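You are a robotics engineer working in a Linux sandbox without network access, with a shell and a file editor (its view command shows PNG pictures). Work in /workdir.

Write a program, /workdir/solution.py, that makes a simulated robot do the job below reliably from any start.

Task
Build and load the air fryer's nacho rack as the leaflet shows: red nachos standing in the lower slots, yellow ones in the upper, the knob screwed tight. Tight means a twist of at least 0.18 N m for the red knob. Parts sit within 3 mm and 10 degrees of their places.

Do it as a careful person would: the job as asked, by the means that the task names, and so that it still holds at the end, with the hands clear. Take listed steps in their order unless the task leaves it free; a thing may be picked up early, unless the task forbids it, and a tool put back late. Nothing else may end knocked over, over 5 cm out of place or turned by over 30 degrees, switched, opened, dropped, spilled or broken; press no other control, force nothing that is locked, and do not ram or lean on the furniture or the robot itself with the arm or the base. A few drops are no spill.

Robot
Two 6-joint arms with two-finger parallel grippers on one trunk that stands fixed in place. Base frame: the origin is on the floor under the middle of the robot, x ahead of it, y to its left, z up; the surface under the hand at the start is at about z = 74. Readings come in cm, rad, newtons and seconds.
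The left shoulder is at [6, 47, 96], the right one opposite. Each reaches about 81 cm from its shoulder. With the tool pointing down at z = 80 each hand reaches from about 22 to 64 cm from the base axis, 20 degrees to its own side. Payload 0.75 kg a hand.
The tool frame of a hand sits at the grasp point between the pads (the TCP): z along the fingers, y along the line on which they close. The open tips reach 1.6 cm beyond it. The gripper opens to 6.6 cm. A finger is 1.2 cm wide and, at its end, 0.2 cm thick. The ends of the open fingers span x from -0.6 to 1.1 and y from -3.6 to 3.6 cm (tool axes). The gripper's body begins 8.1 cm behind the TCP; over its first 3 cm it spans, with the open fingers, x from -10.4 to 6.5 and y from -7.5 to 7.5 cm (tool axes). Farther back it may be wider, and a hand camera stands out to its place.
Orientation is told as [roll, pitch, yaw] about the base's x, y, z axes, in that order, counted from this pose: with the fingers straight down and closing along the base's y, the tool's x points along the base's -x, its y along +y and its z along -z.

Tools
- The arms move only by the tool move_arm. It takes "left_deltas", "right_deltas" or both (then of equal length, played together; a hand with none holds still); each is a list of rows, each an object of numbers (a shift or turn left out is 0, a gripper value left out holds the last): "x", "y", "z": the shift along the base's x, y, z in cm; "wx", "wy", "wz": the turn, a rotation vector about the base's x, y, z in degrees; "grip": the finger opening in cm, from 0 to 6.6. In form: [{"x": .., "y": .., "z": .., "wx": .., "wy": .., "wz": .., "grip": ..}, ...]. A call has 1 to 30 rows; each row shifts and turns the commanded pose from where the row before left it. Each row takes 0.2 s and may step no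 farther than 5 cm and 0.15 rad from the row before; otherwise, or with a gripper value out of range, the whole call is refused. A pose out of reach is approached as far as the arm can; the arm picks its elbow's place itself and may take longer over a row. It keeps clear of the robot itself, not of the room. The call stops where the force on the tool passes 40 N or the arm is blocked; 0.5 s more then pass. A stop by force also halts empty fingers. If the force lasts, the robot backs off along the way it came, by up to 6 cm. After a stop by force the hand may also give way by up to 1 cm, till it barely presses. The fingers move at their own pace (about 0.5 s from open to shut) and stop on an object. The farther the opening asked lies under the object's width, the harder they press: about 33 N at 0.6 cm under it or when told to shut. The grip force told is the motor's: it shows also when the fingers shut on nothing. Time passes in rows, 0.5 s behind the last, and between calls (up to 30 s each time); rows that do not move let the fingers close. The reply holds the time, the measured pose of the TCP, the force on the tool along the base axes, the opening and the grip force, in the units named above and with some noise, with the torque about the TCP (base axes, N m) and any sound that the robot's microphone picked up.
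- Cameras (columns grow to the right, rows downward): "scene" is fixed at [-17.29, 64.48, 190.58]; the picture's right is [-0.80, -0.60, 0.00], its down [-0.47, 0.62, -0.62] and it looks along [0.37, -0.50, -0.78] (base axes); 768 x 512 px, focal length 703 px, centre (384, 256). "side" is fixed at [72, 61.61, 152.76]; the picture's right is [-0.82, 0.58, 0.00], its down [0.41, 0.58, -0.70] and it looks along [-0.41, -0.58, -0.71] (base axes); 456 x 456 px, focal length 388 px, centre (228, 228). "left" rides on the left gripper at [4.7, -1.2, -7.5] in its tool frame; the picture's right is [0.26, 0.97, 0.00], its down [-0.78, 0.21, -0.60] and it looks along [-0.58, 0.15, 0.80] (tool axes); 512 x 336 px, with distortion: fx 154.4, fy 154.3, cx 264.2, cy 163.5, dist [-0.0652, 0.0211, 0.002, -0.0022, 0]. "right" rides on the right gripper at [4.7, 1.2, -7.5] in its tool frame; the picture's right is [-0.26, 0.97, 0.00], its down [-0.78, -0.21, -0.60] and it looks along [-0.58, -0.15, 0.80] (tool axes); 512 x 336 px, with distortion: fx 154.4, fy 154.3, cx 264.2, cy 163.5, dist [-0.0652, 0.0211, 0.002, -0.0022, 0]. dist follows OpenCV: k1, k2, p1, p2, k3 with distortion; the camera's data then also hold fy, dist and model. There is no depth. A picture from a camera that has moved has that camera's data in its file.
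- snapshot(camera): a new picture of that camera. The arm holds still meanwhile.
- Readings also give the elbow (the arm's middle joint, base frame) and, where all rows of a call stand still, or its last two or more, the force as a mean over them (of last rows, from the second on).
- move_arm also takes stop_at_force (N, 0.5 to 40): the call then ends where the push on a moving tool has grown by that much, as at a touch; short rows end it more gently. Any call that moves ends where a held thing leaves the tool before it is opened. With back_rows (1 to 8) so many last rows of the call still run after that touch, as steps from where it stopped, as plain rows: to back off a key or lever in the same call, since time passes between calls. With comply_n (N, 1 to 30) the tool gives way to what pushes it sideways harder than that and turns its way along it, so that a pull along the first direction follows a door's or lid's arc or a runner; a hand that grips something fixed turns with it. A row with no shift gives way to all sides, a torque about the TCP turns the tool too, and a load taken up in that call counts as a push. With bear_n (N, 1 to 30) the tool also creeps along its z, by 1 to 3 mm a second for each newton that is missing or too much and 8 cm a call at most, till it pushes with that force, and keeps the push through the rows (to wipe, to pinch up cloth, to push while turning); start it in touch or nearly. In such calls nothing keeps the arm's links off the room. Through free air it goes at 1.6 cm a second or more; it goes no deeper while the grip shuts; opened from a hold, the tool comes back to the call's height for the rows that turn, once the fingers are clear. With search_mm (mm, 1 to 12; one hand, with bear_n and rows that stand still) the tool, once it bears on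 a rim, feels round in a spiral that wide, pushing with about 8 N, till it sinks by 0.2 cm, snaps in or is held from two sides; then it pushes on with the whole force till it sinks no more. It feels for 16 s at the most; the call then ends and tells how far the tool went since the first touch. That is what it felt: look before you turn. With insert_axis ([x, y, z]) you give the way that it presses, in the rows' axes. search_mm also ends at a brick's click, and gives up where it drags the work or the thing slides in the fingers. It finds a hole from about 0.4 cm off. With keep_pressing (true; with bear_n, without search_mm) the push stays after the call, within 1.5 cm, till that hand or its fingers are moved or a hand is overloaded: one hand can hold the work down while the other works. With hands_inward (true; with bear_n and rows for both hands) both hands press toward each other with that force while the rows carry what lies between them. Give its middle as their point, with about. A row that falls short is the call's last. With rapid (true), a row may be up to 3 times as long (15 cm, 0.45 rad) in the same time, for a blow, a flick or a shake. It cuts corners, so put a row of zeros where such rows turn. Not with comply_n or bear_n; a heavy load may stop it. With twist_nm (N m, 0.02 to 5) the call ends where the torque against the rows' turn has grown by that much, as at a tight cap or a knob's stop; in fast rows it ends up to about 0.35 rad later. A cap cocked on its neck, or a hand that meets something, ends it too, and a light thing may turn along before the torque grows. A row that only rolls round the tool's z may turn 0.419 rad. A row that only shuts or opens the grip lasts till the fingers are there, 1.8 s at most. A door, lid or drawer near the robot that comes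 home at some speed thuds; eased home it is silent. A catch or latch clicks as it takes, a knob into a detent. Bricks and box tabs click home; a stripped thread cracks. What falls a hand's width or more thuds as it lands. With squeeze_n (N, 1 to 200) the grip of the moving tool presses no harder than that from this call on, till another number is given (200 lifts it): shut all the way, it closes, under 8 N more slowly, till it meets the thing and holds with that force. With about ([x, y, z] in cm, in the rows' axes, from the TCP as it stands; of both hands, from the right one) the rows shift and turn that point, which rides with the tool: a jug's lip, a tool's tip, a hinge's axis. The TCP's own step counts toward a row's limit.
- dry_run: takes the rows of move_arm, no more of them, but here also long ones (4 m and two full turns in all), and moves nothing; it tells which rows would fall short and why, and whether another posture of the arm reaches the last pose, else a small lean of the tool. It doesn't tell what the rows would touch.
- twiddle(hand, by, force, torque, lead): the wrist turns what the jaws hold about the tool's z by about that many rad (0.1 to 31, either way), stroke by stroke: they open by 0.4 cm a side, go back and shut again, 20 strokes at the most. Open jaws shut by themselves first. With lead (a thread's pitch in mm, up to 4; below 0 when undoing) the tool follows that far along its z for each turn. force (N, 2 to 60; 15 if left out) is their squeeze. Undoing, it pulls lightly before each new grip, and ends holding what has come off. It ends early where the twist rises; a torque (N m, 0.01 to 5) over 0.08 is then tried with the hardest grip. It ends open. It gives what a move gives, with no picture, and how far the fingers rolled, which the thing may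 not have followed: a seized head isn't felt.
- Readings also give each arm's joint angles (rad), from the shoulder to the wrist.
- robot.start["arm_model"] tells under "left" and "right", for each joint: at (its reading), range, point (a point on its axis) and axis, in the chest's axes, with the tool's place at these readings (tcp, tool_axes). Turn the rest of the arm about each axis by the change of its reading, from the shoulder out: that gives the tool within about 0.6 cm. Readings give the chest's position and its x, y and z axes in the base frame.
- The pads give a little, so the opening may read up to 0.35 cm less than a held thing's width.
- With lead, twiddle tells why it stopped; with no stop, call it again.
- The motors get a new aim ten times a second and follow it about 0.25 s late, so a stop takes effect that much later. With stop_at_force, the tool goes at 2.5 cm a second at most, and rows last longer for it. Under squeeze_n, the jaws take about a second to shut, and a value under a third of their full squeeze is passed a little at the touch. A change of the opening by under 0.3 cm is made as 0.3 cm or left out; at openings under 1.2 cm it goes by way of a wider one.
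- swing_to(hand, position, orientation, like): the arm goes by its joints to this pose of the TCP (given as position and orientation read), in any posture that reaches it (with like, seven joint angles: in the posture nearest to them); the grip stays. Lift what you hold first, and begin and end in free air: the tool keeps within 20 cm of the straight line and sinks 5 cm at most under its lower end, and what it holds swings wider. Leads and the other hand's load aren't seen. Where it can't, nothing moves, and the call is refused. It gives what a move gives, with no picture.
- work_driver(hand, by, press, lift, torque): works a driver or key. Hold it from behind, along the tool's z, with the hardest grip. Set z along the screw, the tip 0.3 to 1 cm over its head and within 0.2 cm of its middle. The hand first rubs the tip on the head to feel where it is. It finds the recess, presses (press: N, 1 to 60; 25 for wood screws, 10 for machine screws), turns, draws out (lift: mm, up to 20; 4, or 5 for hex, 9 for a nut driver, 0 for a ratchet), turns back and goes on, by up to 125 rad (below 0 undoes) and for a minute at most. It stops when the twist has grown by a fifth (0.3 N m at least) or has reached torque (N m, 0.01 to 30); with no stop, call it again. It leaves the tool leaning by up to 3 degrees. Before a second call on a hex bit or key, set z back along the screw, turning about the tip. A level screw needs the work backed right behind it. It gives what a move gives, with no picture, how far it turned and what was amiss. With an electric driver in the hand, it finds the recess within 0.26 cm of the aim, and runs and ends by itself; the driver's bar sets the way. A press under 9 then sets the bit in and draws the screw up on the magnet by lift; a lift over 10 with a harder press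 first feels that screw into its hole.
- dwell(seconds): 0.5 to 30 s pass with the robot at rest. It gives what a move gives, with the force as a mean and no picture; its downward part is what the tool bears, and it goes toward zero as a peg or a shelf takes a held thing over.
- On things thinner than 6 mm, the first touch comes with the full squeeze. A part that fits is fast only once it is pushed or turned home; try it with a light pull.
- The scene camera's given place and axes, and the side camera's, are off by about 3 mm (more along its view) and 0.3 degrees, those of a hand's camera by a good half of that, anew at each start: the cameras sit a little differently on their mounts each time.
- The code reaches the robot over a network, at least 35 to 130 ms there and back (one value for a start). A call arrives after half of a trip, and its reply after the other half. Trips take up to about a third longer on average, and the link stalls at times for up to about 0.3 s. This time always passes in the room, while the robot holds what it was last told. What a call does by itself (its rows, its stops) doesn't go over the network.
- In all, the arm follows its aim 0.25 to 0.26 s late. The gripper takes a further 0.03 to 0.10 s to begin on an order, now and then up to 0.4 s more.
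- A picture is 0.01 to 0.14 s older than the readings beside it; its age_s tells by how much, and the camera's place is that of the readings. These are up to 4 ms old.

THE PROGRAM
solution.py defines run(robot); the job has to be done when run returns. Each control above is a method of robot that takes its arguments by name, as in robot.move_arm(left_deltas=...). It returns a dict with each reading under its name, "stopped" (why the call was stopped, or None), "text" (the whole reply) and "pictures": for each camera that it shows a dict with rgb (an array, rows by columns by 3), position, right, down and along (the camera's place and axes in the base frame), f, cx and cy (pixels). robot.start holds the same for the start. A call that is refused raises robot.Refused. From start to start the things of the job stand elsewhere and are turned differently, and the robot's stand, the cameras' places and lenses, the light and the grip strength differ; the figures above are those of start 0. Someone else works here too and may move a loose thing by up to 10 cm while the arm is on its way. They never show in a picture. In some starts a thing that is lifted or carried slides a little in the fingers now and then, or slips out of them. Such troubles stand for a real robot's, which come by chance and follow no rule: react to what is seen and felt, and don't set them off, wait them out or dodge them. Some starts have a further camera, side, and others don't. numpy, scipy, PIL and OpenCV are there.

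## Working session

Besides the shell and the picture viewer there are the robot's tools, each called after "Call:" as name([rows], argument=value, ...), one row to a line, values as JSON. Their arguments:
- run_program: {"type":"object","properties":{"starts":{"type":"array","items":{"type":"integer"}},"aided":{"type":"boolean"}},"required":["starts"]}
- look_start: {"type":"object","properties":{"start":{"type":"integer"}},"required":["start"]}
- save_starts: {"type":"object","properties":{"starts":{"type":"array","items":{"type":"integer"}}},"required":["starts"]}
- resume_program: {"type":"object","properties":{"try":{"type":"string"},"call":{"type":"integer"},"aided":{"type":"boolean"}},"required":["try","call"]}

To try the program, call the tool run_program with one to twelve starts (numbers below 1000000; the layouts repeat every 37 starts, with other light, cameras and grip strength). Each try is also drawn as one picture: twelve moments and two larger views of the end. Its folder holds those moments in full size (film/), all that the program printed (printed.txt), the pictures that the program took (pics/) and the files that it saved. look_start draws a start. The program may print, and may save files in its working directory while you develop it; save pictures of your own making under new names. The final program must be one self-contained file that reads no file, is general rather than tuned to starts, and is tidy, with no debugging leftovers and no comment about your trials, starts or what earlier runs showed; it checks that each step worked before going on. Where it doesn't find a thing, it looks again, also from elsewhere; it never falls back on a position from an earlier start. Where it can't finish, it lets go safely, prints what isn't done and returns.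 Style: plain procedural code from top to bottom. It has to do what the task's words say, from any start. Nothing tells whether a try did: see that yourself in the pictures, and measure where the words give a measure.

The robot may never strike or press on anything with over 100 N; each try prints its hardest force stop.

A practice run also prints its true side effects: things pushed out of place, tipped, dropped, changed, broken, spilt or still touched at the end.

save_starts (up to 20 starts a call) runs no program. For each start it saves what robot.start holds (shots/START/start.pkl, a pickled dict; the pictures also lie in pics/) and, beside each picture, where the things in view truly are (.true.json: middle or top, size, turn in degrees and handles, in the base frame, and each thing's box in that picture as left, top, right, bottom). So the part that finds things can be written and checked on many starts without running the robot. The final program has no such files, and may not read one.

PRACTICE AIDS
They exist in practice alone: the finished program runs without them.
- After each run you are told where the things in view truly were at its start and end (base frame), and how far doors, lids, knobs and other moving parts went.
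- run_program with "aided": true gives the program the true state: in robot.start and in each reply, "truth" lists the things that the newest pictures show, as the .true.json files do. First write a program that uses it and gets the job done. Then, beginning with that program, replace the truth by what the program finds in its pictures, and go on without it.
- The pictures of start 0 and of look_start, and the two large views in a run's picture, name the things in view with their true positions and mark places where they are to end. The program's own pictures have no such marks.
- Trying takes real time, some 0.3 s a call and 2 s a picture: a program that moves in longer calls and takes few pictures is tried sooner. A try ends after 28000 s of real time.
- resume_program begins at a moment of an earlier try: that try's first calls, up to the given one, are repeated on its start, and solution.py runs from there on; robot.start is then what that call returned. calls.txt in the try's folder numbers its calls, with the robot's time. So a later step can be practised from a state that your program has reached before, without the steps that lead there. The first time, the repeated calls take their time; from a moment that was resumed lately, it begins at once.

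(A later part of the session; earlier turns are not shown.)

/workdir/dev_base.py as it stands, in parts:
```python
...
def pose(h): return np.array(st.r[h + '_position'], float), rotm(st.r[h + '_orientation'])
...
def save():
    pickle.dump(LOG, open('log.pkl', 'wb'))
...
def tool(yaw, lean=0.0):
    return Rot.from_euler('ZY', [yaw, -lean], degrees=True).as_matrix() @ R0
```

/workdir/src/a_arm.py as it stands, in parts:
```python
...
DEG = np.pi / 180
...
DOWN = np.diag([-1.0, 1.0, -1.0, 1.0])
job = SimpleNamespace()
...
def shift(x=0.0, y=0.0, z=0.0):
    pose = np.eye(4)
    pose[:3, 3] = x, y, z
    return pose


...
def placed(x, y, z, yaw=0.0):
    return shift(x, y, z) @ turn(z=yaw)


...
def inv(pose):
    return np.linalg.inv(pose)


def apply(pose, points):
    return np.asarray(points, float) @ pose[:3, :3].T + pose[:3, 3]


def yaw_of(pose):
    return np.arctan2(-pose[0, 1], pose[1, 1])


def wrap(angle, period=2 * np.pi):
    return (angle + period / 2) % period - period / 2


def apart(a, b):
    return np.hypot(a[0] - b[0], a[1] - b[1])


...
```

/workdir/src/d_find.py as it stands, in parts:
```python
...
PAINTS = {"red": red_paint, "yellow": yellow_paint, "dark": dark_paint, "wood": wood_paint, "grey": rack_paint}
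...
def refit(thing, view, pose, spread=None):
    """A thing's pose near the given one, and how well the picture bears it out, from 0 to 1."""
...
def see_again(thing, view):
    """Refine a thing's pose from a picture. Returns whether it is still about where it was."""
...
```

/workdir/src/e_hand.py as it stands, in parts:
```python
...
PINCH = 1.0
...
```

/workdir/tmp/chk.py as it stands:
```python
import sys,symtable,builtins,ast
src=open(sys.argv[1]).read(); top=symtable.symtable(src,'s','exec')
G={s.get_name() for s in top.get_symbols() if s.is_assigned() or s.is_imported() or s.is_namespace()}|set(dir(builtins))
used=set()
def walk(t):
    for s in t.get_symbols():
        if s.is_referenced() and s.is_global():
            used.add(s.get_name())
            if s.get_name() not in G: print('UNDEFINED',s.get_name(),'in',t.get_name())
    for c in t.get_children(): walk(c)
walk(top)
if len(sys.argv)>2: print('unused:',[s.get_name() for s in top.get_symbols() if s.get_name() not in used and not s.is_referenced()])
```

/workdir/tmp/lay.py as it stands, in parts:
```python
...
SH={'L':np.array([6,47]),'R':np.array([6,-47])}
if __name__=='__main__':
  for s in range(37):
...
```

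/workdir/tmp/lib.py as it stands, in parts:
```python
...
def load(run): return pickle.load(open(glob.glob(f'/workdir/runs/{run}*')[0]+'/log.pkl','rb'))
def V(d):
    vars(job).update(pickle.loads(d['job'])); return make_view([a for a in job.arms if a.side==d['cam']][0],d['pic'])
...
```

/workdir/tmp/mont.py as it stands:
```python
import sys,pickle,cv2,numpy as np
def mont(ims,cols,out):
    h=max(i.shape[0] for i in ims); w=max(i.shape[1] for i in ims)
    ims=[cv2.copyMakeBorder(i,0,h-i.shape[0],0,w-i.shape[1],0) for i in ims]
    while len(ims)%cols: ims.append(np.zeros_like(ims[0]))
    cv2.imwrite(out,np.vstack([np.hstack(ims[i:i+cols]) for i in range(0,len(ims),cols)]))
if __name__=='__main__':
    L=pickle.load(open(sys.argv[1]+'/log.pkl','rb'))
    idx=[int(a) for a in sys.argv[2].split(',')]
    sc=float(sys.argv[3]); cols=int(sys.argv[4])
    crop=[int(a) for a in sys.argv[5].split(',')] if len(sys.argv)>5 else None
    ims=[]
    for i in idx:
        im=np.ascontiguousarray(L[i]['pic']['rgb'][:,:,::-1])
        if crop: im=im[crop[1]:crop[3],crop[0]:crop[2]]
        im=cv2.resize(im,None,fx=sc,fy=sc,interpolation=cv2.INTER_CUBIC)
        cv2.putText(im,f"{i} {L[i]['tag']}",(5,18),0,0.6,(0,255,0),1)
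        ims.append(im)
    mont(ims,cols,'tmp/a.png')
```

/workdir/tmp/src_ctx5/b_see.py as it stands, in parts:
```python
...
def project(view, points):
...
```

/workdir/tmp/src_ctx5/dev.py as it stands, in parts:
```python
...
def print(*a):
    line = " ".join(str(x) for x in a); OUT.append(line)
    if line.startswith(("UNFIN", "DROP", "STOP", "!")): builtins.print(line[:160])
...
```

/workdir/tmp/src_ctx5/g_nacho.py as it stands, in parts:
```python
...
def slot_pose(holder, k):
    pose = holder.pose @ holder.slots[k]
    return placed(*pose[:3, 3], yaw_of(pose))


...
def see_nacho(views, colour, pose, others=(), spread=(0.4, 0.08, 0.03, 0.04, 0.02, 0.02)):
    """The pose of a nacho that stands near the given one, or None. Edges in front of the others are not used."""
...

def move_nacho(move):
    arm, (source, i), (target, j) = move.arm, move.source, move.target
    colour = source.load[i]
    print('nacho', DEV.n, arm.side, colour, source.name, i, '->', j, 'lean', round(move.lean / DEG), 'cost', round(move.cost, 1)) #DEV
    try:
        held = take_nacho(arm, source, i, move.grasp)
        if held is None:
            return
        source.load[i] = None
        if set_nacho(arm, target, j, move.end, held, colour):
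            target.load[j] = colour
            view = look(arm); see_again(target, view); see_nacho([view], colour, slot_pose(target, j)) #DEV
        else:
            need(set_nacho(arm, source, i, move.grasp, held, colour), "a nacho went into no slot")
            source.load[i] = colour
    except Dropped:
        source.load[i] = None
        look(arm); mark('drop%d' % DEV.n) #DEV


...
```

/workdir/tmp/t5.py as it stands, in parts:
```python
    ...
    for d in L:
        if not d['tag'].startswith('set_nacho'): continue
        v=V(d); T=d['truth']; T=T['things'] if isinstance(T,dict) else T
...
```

```bash
cd /workdir/tmp && cat > t6.py <<'E'
from lib import *
rows=[]
for dname in sorted(glob.glob('/workdir/runs/036_*')):
    D=pickle.load(open(dname+'/drives.pkl','rb'))
    for a,b in zip(D,D[1:]):
        if b[7]==1 and b[0]==a[0]+1 and a[1]==b[1]:
            rows.append((int(dname.split('start')[1]),a[7]==1,*(b[4]-b[2])*1000,*b[3],*b[5],*(b[6]-b[4])*1000,*(a[6]-a[4])*1000,*(a[4]-a[2])*1000,*b[2]))
R=np.array(rows); d,p0,p1,e,ep,dp,q=[R[:,2+6*k:8+6*k] for k in range(7)]
ok=(abs(e[:,1])<8)&(abs(ep[:,1])<8)&(R[:,1]>0)
print(ok.sum()); print('corr e'); print(np.corrcoef(e[ok].T))
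for j in range(6):
    X=np.c_[ep[:,j],d[:,j],p1[:,j]-p0[:,j],dp[:,j],np.ones(len(R))][ok]; c=np.linalg.lstsq(X,e[ok,j],rcond=None)[0]
    X2=np.c_[ep,d,p1-p0,dp,np.ones(len(R))][ok]; c2=np.linalg.lstsq(X2,e[ok,j],rcond=None)[0]
    print(j,'sd %.1f'%e[ok,j].std(),'coef ep,d,dplay,dprev,1',c,'res %.1f'%(e[ok,j]-X@c).std(),'full res %.1f'%(e[ok,j]-X2@c2).std())
    print('    ',c2[:6],c2[6:12],c2[12:18])
for s in np.unique(R[:,0]): print(s,e[ok&(R[:,0]==s)].std(0))
E
python3 t6.py; python3 - <<'E'
import pickle,numpy as np
np.set_printoptions(precision=1,suppress=True,linewidth=170)
D=pickle.load(open('/workdir/runs/036_start0/drives.pkl','rb'))
for n,side,q0,p0,goal,p1,q1,cnt,rest in D:
    if 186<=n<=213: print(n,cnt,'want',(goal-q0)*1000,'got',(q1-q0)*1000,'dplay',p1-p0)
E
```

```text
2751
corr e
[[ 1.    0.04 -0.03 -0.41  0.04  0.48]
 [ 0.04  1.   -0.52 -0.02  0.4   0.01]
 [-0.03 -0.52  1.    0.04 -0.77 -0.02]
 [-0.41 -0.02  0.04  1.   -0.03 -0.55]
 [ 0.04  0.4  -0.77 -0.03  1.    0.02]
 [ 0.48  0.01 -0.02 -0.55  0.02  1.  ]]
0 sd 1.4 coef ep,d,dplay,dprev,1 [-0.64 -0.51 -0.18  0.19  0.01] res 1.3 full res 1.3
     [-1.43 -0.   -0.02  0.05 -0.02 -0.05] [-1.33 -0.01 -0.02 -0.06 -0.02 -0.07] [-0.18  0.18  0.03  0.29  0.03 -0.  ]
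1 sd 2.6 coef ep,d,dplay,dprev,1 [-0.08 -0.19 -0.89  0.16 -0.19] res 2.5 full res 2.4
     [ 0.07 -0.01  0.01 -0.23 -0.   -0.23] [ 0.11 -0.18  0.06 -0.25  0.03 -0.24] [-0.13 -0.82 -0.66  0.07 -0.16  0.06]
2 sd 4.8 coef ep,d,dplay,dprev,1 [-0.23 -0.17  0.89  0.25  0.04] res 4.5 full res 4.5
     [-2.93 -0.09 -0.38  0.43 -0.15  0.41] [-2.76  0.06 -0.19  0.45 -0.04  0.39] [-0.25  1.36  0.91 -0.1   0.3  -0.02]
3 sd 3.6 coef ep,d,dplay,dprev,1 [-0.66 -0.16 -0.1   0.2  -0.05] res 3.1 full res 3.1
     [ 7.55 -0.02  0.02 -0.79  0.03 -0.1 ] [ 7.1   0.02  0.02 -0.38  0.01 -0.16] [ 0.46 -0.39  0.1   0.    0.05  0.1 ]
4 sd 5.1 coef ep,d,dplay,dprev,1 [-0.32 -0.1   0.04  0.13  0.16] res 4.8 full res 4.6
     [-0.49 -0.07  0.15 -0.35 -0.18 -0.29] [-0.58 -0.15 -0.08 -0.32 -0.18 -0.24] [ 0.02 -1.81 -0.54 -0.08  0.35 -0.07]
5 sd 3.9 coef ep,d,dplay,dprev,1 [-0.53 -0.15 -0.73  0.19  0.01] res 3.6 full res 3.5
     [-6.97 -0.05 -0.13  0.31 -0.1  -0.38] [-6.85 -0.07 -0.12  0.14 -0.1  -0.05] [-0.28  0.14 -0.09  0.63  0.06 -0.56]
0.0 [1.51 2.56 3.97 4.73 4.94 5.36]
2.0 [1.28 2.62 4.53 3.49 5.02 3.93]
4.0 [1.45 2.39 4.56 3.4  4.79 4.03]
5.0 [1.16 2.58 4.08 3.36 4.8  2.8 ]
7.0 [1.35 2.33 4.4  4.11 4.66 4.24]
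8.0 [1.29 2.33 4.62 3.44 5.33 3.13]
9.0 [1.32 2.62 5.02 3.15 5.43 3.65]
10.0 [1.54 2.93 4.94 3.73 5.13 4.24]
11.0 [1.39 2.4  4.28 3.22 4.78 3.7 ]
12.0 [1.4  2.7  5.58 3.14 5.4  3.53]
16.0 [1.42 2.53 5.9  4.02 5.83 4.71]
186 22 want [ -548.9   645.5 -1141.7    -4.    486.1  -786.3] got [ -547.7   648.  -1141.      4.    486.7  -786.6] dplay [-0.   2.   2.   1.  -2.  -1.1]
188 1 want [ -3.4  10.1 -11.7  -8.   -2.3  15.2] got [-4.4 11.2 -7.9 -4.2 -5.4  0.8] dplay [-0.  0. -2. -2.  0.  2.]
189 1 want [  1.    9.7   0.4  -3.8 -11.8  14.3] got [  0.2   6.2  -0.1  -8.5 -20.1  23.1] dplay [1.3 0.  0.5 0.  0.  0. ]
190 1 want [ 0.8  3.6  0.6  4.8  8.1 -8.7] got [ 1.7  7.6  1.8  7.8 13.5 -7.5] dplay [ 0.7  0.   0.7  2.   2.  -2. ]
191 1 want [ -0.9   0.   -0.   -3.  -10.3  -1.3] got [ -0.7   1.8  -3.   -3.8 -11.6  -4.5] dplay [-1.1  0.  -0.1 -2.  -2.   0. ]
192 1 want [ -0.2   7.7   6.1   0.8 -11.6   3.1] got [  0.4   5.6   3.3  -1.3 -10.6   7.4] dplay [-0.2  0.   0.8  1.1  0.   2. ]
193 1 want [-0.6  8.5  4.5  2.1 -9.2 -4.3] got [-2.1  0.   0.6  5.6 -2.1 -4. ] dplay [-0.7  0.   0.   0.9  0.  -2. ]
194 1 want [ 1.5  8.8  4.  -3.5 -7.5 -0.4] got [ 2.9 -0.4  1.5 -6.6 -3.7 -1.5] dplay [ 1.9  0.   0.  -2.   0.   0. ]
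195 2 want [ -1.4 -30.  -11.3   3.   49.3   1.4] got [ 0.5 -3.8 -5.1  2.  39.6 -0.7] dplay [-1.7 -2.  -2.   2.   2.   1.7]
196 10 want [ -1.9 -26.2  -6.3   1.    9.6   2.1] got [ -7.4 -38.    0.6   4.1   8.6   3.9] dplay [-0.2  2.   2.   0.  -2.  -0.6]
198 1 want [ 6.1  5.6 -3.  -3.1  3.4 -1.1] got [ 8.9  8.5 -5.9 -6.7  5.3  0. ] dplay [ 2.   0.  -2.  -2.   2.  -1.1]
199 1 want [ -2.8   6.2   7.    3.6 -15.1  -1.2] got [-1.5  9.5 -0.3  9.2 -9.6 -5.6] dplay [-2.  0.  2.  2. -2.  0.]
200 1 want [-1.3  0.   7.5 -5.6 -8.4  4.4] got [ -2.2   0.5  10.9  -7.3 -11.8  -0.2] dplay [ 0.  0.  0. -2.  0.  2.]
201 1 want [  0.9   9.2   1.4   1.7 -11.8   4.5] got [ 0.4  6.5  4.2 -0.4 -9.3 10. ] dplay [1.1 0.  0.  2.  0.  0. ]
202 1 want [ 0.4  4.1 -2.2  2.2 -4.4 -5.5] got [-0.6  6.8 -3.4  0.7 -9.  -4.7] dplay [ 0.6  0.  -2.   0.   0.  -2. ]
203 1 want [ 1.  -0.   0.   1.4  4.2 -0.8] got [ 0.7  1.5 -5.2  6.3 10.3 -8.8] dplay [ 0.4 -0.   0.1  0.   2.   0. ]
204 1 want [  0.3   5.9   9.6  -4.8 -19.1   7.9] got [  0.4   0.4  19.2  -7.5 -31.   15.3] dplay [ 0.   0.   1.9 -2.  -2.   2. ]
205 1 want [-0.1 14.6 -7.1  2.8  0.3 -7.4] got [-0.4  4.2 -7.1  1.8  0.4 -3.4] dplay [-0.1  0.  -2.   2.   0.4 -2. ]
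206 1 want [ 0.3 10.8  0.1  0.9 -0.5 -4. ] got [-0.1  1.  -1.2  2.5 -0.5 -4.4] dplay [ 0.1  0.   0.2  0.  -0.4  0. ]
207 3 want [  0.4 -30.2 -12.7  -1.6  54.1   0.5] got [  2.1 -11.   -3.   -4.4  49.4  -4.2] dplay [ 0.  -2.  -0.2 -2.   2.   0.7]
208 9 want [ -1.7 -19.3  -9.7   2.8   4.7   4.7] got [ -2.5 -23.7  -8.3   8.8   7.4   4.6] dplay [-2.   2.   2.   2.  -2.   0.4]
210 1 want [  0.1   7.1   5.3  -6.  -11.9  -7.9] got [  0.1   6.8   4.6  -6.  -12.1  -3.5] dplay [ 0.1  0.   0.  -2.   0.  -1.1]
211 1 want [ -0.    7.9   3.8   0.  -10.5  -4.4] got [  0.4   8.6   5.6  -7.8 -12.6  -2.1] dplay [-0.   0.   0.   0.1  0.   0. ]
212 1 want [-0.4  4.  -0.   7.8 -4.4 -2.3] got [-0.5  6.3  0.5  9.4 -4.1 -9.1] dplay [-0.1  0.  -0.   1.9  0.   0. ]
213 1 want [  0.1   9.2   3.3  -1.5 -15.6   6.6] got [-0.6 10.8  0.4  1.4 -5.3  3. ] dplay [ 0.1  0.   0.  -1.9  0.   2. ]
```

```bash
cd /workdir && ls runs/036_start5/film runs/036_start5/pics | head -30; python3 -c "
from PIL import Image; print(Image.open('runs/036_start5/film.png').size)"; cat runs/036_start5/printed.txt | tail -5 | cut -c1-300
```

```text
runs/036_start5/film:
00_0s.png
01_27s.png
02_50s.png
03_68s.png
04_97s.png
05_122s.png
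06_154s.png
07_195s.png
08_244s.png
09_289s.png
10_357s.png
11_430s.png

runs/036_start5/pics:
000_left.json
000_left.png
000_right.json
000_right.png
000_scene.json
000_scene.png
000_side.json
000_side.png
002_left.json
002_left.png
005_left.json
005_left.png
007_left.json
007_left.png
010_left.json
(1280, 1000)
STOPPED 93 stopped in row 12 (left hand): the held thing left the tool; the commanded pose is now the measured one 1.2739468773284135
DROPPED 93 1.08 [34.07  2.76 82.81]
STOPPED 165 stopped in row 9 (left hand): the held thing left the tool; the commanded pose is now the measured one 0.6186096618586534
DROPPED 165 2.62 [53.06 17.33 91.07]
UNFINISHED a nacho went into no slot 331
```

View /workdir/runs/036_start5/film.png

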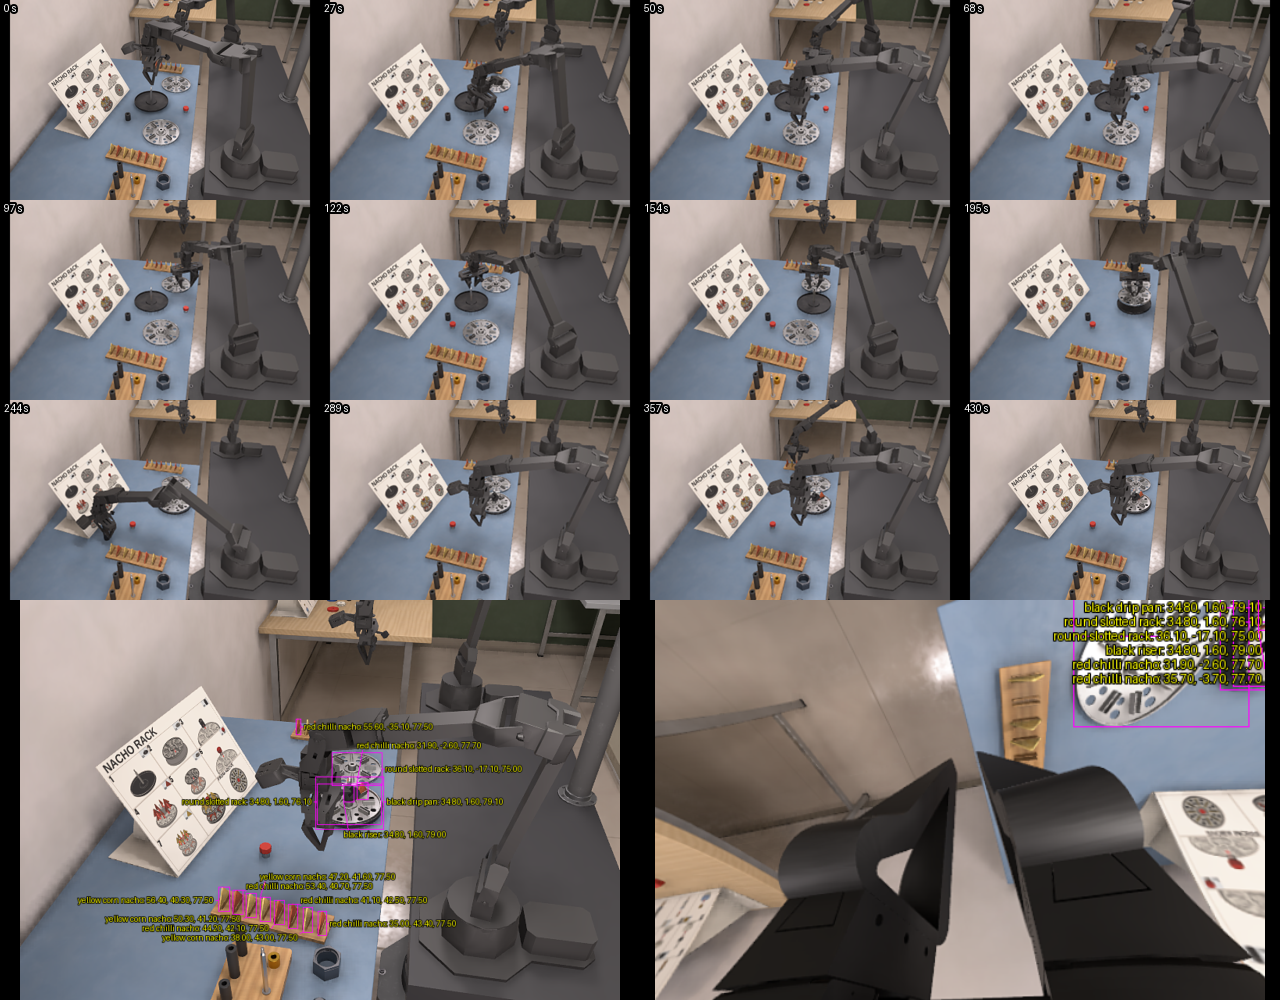

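```bash
cd /workdir/tmp && cat > t7.py <<'E'
import sys,pickle,glob,numpy as np
for dname in sorted(glob.glob(f'/workdir/runs/{sys.argv[1]}*')):
    L=pickle.load(open(dname+'/log.pkl','rb')); K=pickle.load(open(dname+'/marks.pkl','rb')); ev=[(v[0],'|'+k+'|') for k,v in K.items() if len(k)==1]; last=None
    for e in L:
        T=e['truth']; T=T['things'] if isinstance(T,dict) else T
        pan=[t for t in T or [] if 'pan' in t['name']]
        if not pan: continue
        R=sorted([t for t in T if 'rack' in t['name'] and np.hypot(*np.subtract(t['centre'],pan[0]['centre'])[:2])<.3 and t['centre'][2]<82.2],key=lambda t:t['centre'][2])
        rel=[int((r['yaw']-pan[0]['yaw']+45)%90-45) for r in R]
        if rel and (last is None or len(rel)>len(last) or (len(rel)==len(last) and max(abs(np.subtract(rel,last)))>1)): ev.append((e['n']-.5,e['tag'][:4]+':'+','.join(map(str,rel)))); last=rel
    print(dname[-8:],' '.join(x[1] for x in sorted(ev)))
E
python3 t7.py 036; grep -h '^feel' ../runs/036_start{2,8,9}/out.txt | tr '\n' ';'
```

```text
6_start0 |1| loca:2 |2| |3|
_start10 |1| loca:-3 |2| |3| move:0 set_:-2 set_:0 move:2 set_:4 move:6 |4| loca:5,0 |5| |6| |7| |8|
_start11 |1| loca:2 |2| |3| move:4 |4| loca:3,1 |5| |6| |7| |8|
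_start12 |1| loca:-3 |2| |3| |4| loca:-4,-1 |5| |6| |7| |8|
_start16 |1| loca:0 |2| |3| |4| loca:1,0 |5| |6| |7| |8|
6_start2 |1| loca:3 |2| |3| |4| loca:4,0 |5| |6| |7| |8|
6_start3 
6_start4 |1| loca:2 |2| |3| move:4 move:0 move:3 |4| loca:2,-1 |5| |6| |7| |8|
6_start5 |1| loca:2 |2| |3| move:4 set_:8
6_start7 |1| loca:0 loca:5 |2| |3| move:3 |4| loca:2,-1 |5| |6| |7| |8|
6_start8 |1| loca:3 |2| |3| move:1 move:3 |4| loca:3,3 |5| |6| |7| |8|
6_start9 |1| loca:0 |2| |3| move:-2 move:-4 |4| loca:-4,-1 |5| |6| |7| |8|
feel 89 0.79;feel -91 0.78;feel 89 0.78;feel -92 0.79;feel -89 1.08;feel -46 0.79;feel 44 0.79;
```

```bash
cd /workdir/tmp && cat > t8.py <<'E'
from lib import *
for dname in sorted(glob.glob(f'/workdir/runs/{sys.argv[1]}*')):
    L=pickle.load(open(dname+'/log.pkl','rb')); o=[]
    for i,e in enumerate(L):
        if not (e['tag'].startswith(('in_hand<try','locate<put_on')) ): continue
        v=V(e); T=e['truth']; T=T['things'] if isinstance(T,dict) else T
        pan=[t for t in T or [] if 'pan' in t['name']]
        if not pan: continue
        R=sorted([t for t in T if 'rack' in t['name'] and np.hypot(*np.subtract(t['centre'],pan[0]['centre'])[:2])<1.5],key=lambda t:t['centre'][2])
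        if not R: continue
        w=lambda a:round(float(wrap(a,90)),1)
        if e['tag'].startswith('in_hand'): o.append(f"| felt-true {w(yaw_of(job.pan.pose)/DEG-pan[0]['yaw'])}")
        else:
            p,m=refit(job.tier,v,job.tier.pose)
            o.append(f"[felt-true {w(yaw_of(job.pan.pose)/DEG-pan[0]['yaw'])} est-felt {w((yaw_of(p)-yaw_of(job.pan.pose))/DEG)} est-true {w(yaw_of(p)/DEG-R[-1]['yaw'])}]")
    print(dname[-8:],' '.join(o))
E
python3 t8.py 036
```

```text
6_start0 | felt-true 0.8 [felt-true 0.8 est-felt 2.4 est-true 1.2] [felt-true 0.8 est-felt 2.4 est-true 1.2] | felt-true 0.8
_start10 | felt-true 2.6 [felt-true 1.6 est-felt -3.7 est-true 0.9] [felt-true -13.4 est-felt 11.6 est-true 0.2] | felt-true -13.4 | felt-true -1.7 [felt-true -2.7 est-felt 2.3 est-true -0.4]
_start11 | felt-true 3.6 [felt-true 2.6 est-felt -0.2 est-true 0.4] [felt-true 2.6 est-felt -0.4 est-true 0.2] | felt-true 2.6 | felt-true 2.6 [felt-true 2.6 est-felt -1.0 est-true 0.6]
_start12 | felt-true -3.9 [felt-true -2.9 est-felt 0.2 est-true 0.3] [felt-true -2.9 est-felt 0.2 est-true 0.3] | felt-true -2.9 | felt-true -2.6 [felt-true -2.6 est-felt 1.5 est-true -0.1]
_start16 | felt-true -0.3 [felt-true -0.3 est-felt 0.2 est-true -0.1] [felt-true -0.3 est-felt 0.2 est-true -0.1] | felt-true -0.3 | felt-true 0.8 [felt-true 0.8 est-felt -0.4 est-true 0.4]
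6_start2 | felt-true 4.1 [felt-true 3.1 est-felt -0.1 est-true -0.0] [felt-true 3.1 est-felt -0.1 est-true -0.0] | felt-true 3.1 | felt-true 3.1 [felt-true 3.1 est-felt -3.4 est-true -0.3]
6_start3 
6_start4 | felt-true 4.8 [felt-true 2.8 est-felt -0.8 est-true -0.1] [felt-true -29.6 est-felt -13.1 est-true -44.7] | felt-true -29.6 | felt-true -0.4 [felt-true -0.4 est-felt 0.2 est-true 0.8]
6_start5 | felt-true 1.2 [felt-true 1.2 est-felt 0.4 est-true -0.4] [felt-true 1.2 est-felt 0.4 est-true -0.4] [felt-true 1.2 est-felt 0.4 est-true -0.4] | felt-true 1.2
6_start7 | felt-true -0.4 [felt-true -0.4 est-felt -0.2 est-true -0.6] [felt-true -0.1 est-felt 5.0 est-true -0.1] | felt-true -0.1 | felt-true -0.2 [felt-true -0.2 est-felt -0.8 est-true -0.0]
6_start8 | felt-true 1.8 [felt-true 1.8 est-felt 0.2 est-true -1.0] [felt-true 1.8 est-felt -0.1 est-true -1.3] | felt-true 1.8 | felt-true 1.4 [felt-true 1.4 est-felt 0.8 est-true -0.8]
6_start9 | felt-true -1.4 [felt-true -0.4 est-felt 0.9 est-true 0.6] [felt-true -0.4 est-felt 0.9 est-true 0.6] | felt-true -0.4 | felt-true -0.4 [felt-true -0.4 est-felt -0.3 est-true 0.2]
```

```bash
cd /workdir/tmp; cat > t9.py <<'E'
from lib import *
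def corner_offset(view, colour, pose, x, z, outward):
    steps = np.arange(-1.5, 1.51, 0.03)
    ray = apply(inv(pose), view.pose[:3, 3]) - (x, 0, z)
    rim = x + outward * 0.35 * np.hypot(ray[0], ray[2]) / ray[2]
    points = np.stack(np.broadcast_arrays(rim + outward * steps[:, None], np.arange(-0.3, 0.31, 0.05), z), -1)
    pixels = project(view, apply(pose, points))
    profile = map_coordinates(gaussian_filter(PAINTS[colour](view), 0.6), [pixels[..., 1], pixels[..., 0]], order=1).min(1)
    rise = profile[12:] - profile[:-12]
    k = rise.argmax()
    top=np.maximum(rise-0.6*rise[k],0)*(abs(np.arange(len(rise))-k)<10)
    return steps[6:-6]@top/top.sum(), rise[k], profile
if __name__=='__main__':
  rows=[]
  for dname in sorted(glob.glob('/workdir/runs/036_*')):
    L=pickle.load(open(dname+'/log.pkl','rb')); out=[]
    for i,d in enumerate(L):
        if not d['tag'].startswith('move_nacho'): continue
        v=V(d); T=d['truth']; T=T['things'] if isinstance(T,dict) else T
        if not see_again(job.tier,v): continue
        p=job.tier.pose
        R=[t for t in T if 'rack' in t['name'] and apart(t['centre'],p[:3,3])<2 and abs(t['centre'][2]-1.05-p[2,3])<1]
        if not R: continue
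        k=min(range(8),key=lambda k:apart(slot_pose(job.tier,k)[:3,3],v.tool[:3,3]+v.tool[:3,2]*3)); S=slot_pose(job.tier,k)
        N=[t for t in T if 'nacho' in t['name'] and np.linalg.norm(np.subtract(t['centre'],R[0]['centre'])-(apply(S,(0,0,1.2))-p[:3,3]))<1.3]
        if not N: continue
        true=apart(N[0]['centre'],R[0]['centre'])-5.3; colour=job.tier.load[k]
        s=np.sign(apply(inv(S),v.pose[:3,3])[0])
        a,ra,_=corner_offset(v,colour,S,s*2.23,.35,s); b,rb,_=corner_offset(v,colour,S,0,4.15,-s)
        seen=see_nacho([v],colour,S); f=np.nan if seen is None else (inv(S)@seen)[0,3]
        # in-hand
        h=np.nan;rh=0
        if L[i-1]['tag'].startswith('set_nacho'):
            v2=V(L[i-1]); lean=np.arccos(-v2.tool[2,2]); H=placed(*apply(v2.tool,(0,0,PINCH))-(0,0,2.9),yaw_of(v2.tool))
            if lean<.06: H=v2.tool@shift(z=PINCH+2.9)@DOWN
            h,rh,_=corner_offset(v2,colour,H,2.23,.35,1)
        rows.append((int(dname.split('start')[1]),d['n'],colour=='red',s,true*s,a,-b,f*s,h,ra,rb,rh,N[0]['tilt']))
  R=np.array(rows); np.save('c.npy',R)
  for r in R[::3]: print(r)
  for c,name in ((5,'corner'),(6,'apex'),(7,'fit'),(8,'hand')):
    e=R[:,c]-R[:,4]; print(name,'bias %.2f mad %.3f sd %.3f'%(np.nanmedian(e),1.48*np.nanmedian(abs(e-np.nanmedian(e))),np.nanstd(e)))
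  print('true',R[:,4].mean(),R[:,4].std(),np.bincount(R[:,-1].astype(int)))
E
python3 t9.py
```

```text
[ 10.   299.     1.     1.    -0.11  -0.19  -0.36  -0.1   -1.21  27.4   37.86   8.81   0.  ]
[ 10.   383.     1.     1.    -0.15  -0.21  -0.38  -0.11  -0.45  35.05  25.66   7.25   0.  ]
[ 10.   462.     1.    -1.     0.33   0.29   0.01   0.29   0.27  26.33  29.55   7.11   0.  ]
[ 10.   539.     1.    -1.     0.04   0.08  -0.21   0.09   0.69  14.65  29.82   4.98   0.  ]
[ 10.   862.     0.     1.    -0.22  -0.27  -0.35  -0.13   0.26  18.66  27.13   5.87   0.  ]
[  10.   1067.      0.     -1.     -0.28    1.16   -0.59     nan    0.14   88.64   12.28    4.89    9.  ]
[ 11.   229.     1.     1.     0.2    0.15  -0.03   0.18  -0.8   26.69  49.33   3.48   0.  ]
[ 11.   302.     1.     1.     0.12   0.01  -0.27   0.03  -1.23  33.22  43.66  13.52   1.  ]
[ 11.   377.     1.    -1.     0.03   0.01  -0.3    0.03  -1.24  34.43  42.18   8.57   0.  ]
[ 11.   718.     0.     1.     0.1   -0.    -0.27   0.01  -1.3   23.78  19.93   3.25   0.  ]
[ 12.   289.     1.     1.    -0.13  -0.31  -0.51  -0.07  -1.26  28.48  29.53   7.75   0.  ]
[ 12.   359.     1.    -1.    -0.08   0.71  -0.09  -0.06  -1.14   3.66  35.58  13.12   1.  ]
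[ 12.   434.     1.     1.     0.1    0.04  -0.09   0.07  -1.29  25.25  28.97   2.54   0.  ]
[ 12.   509.     1.     1.     0.08  -0.06  -0.21   0.01  -1.25  21.51  31.1    5.45   0.  ]
[ 12.   836.     0.     1.     0.1   -0.14  -0.13   0.03  -0.85  17.26  14.87   6.23   0.  ]
[ 16.   297.     1.     1.    -0.05  -0.09  -0.05  -0.07  -1.26  34.57  49.85   7.95   1.  ]
[  16.   1399.      0.     -1.      0.02    1.26   -0.32    0.09    0.26   95.4    29.37    2.08    0.  ]
[  2.   228.     1.     1.    -0.21  -0.27  -0.41  -0.11  -0.49  42.43  39.69   3.53   0.  ]
[  2.   297.     1.     1.    -0.07  -0.07  -0.12  -0.    -1.32  41.23  44.81   2.53   0.  ]
[  2.   367.     1.    -1.     0.    -0.08  -0.31  -0.03   1.24  22.25  41.46   3.15   0.  ]
[  2.   686.     0.     1.    -0.15  -0.28  -0.55  -0.22  -0.51  20.68  20.77   1.98   0.  ]
[  2.   855.     0.     1.     0.07   0.04  -0.09   0.09   0.9   20.69  21.8    2.74   0.  ]
[  4.   283.     1.     1.    -0.03  -0.14  -0.28  -0.04  -1.18  32.76  37.17   3.98   0.  ]
[  4.   352.     1.     1.    -0.06  -0.08  -0.32  -0.02  -0.09  25.2   26.53   5.49   0.  ]
[  4.   423.     1.    -1.    -0.28  -0.4   -0.31  -0.29  -1.3   20.09  38.25   3.97   0.  ]
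[  4.   760.     0.    -1.     0.16   1.21   0.1    0.17  -1.19  80.14  41.68   3.14   0.  ]
[  4.   824.     0.     1.     0.12  -0.1   -0.15   0.08  -0.15  16.    22.12   1.01   0.  ]
[  5.   260.     1.     1.     0.11   0.02  -0.11   0.02  -1.23  19.64  30.11   2.08   0.  ]
[  7.   287.     1.     1.    -0.09  -0.14  -0.26  -0.    -1.12  33.97  26.18   4.86   0.  ]
[  7.   352.     1.     1.     0.    -0.03  -0.32   0.04   0.35  35.3   33.95   5.76   0.  ]
[  7.   680.     0.     1.     0.08  -0.05   0.02   0.07  -1.28  15.56  20.2    5.1    0.  ]
[  7.   746.     0.     1.     0.01  -0.14   0.01   0.03  -1.24  11.22  22.21   5.58   0.  ]
[  8.   233.     1.     1.     0.2    0.07  -0.09   0.07   0.18  30.8   33.9    6.24   0.  ]
[  8.   309.     1.     1.     0.    -0.03  -0.29   0.02   0.44  35.83  31.66   7.88   0.  ]
[  8.   388.     1.    -1.     0.    -0.05  -0.31  -0.03   0.53  26.96  31.51   4.78   0.  ]
[  8.   733.     0.     1.     0.1   -0.13  -0.06   0.12  -1.26  19.88  23.89   4.25   0.  ]
[  9.   246.     1.     1.     0.     0.    -0.15   0.09   0.47  40.74  49.18   6.09   0.  ]
[  9.   320.     1.     1.     0.16  -0.02   0.05   0.08  -1.25  25.18  47.02   6.45   0.  ]
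[  9.   396.     1.     1.     0.09   0.05  -0.16   0.09   0.16  34.71  34.96   7.22   0.  ]
[  9.   828.     0.     1.     0.08  -0.03   0.12  -0.08  -1.21  23.12  18.13   6.78   0.  ]
[  9.   904.     0.    -1.    -0.     1.26  -0.33  -0.07   0.39  86.22  22.87   6.04   0.  ]
corner bias -0.06 mad 0.075 sd 0.399
apex bias -0.23 mad 0.143 sd 0.131
fit bias -0.00 mad 0.062 sd 0.075
hand bias -1.00 mad 0.572 sd 0.804
true 0.028039183540602537 0.13367629920310262 [117   3   1   0   0   0   0   0   0   1   0   1]
```

```bash
cd /workdir; ls; wc -l src/*.py; cat mk.sh
```

```text
dev_base.py
mk.sh
pics
runs
shots
solution.py
src
start0
tmp
  292 src/a_arm.py
  256 src/b_see.py
   37 src/c_cal.py
  310 src/d_find.py
   67 src/dev.py
  229 src/e_hand.py
  226 src/f_stack.py
  227 src/g_nacho.py
   51 src/h_run.py
 1695 total
#!/bin/bash
# usage: mk.sh experiment.py  (dev build)  |  mk.sh  (final build)
cd /workdir
if [ -n "$1" ]; then cat src/[a-z]_*.py | sed 's/^def run(robot)/def real_run(robot)/' | cat - src/dev.py "$@" > solution.py
else cat src/[a-z]_*.py | grep -v '#DEV' > solution.py; fi
python3 tmp/chk.py solution.py
```

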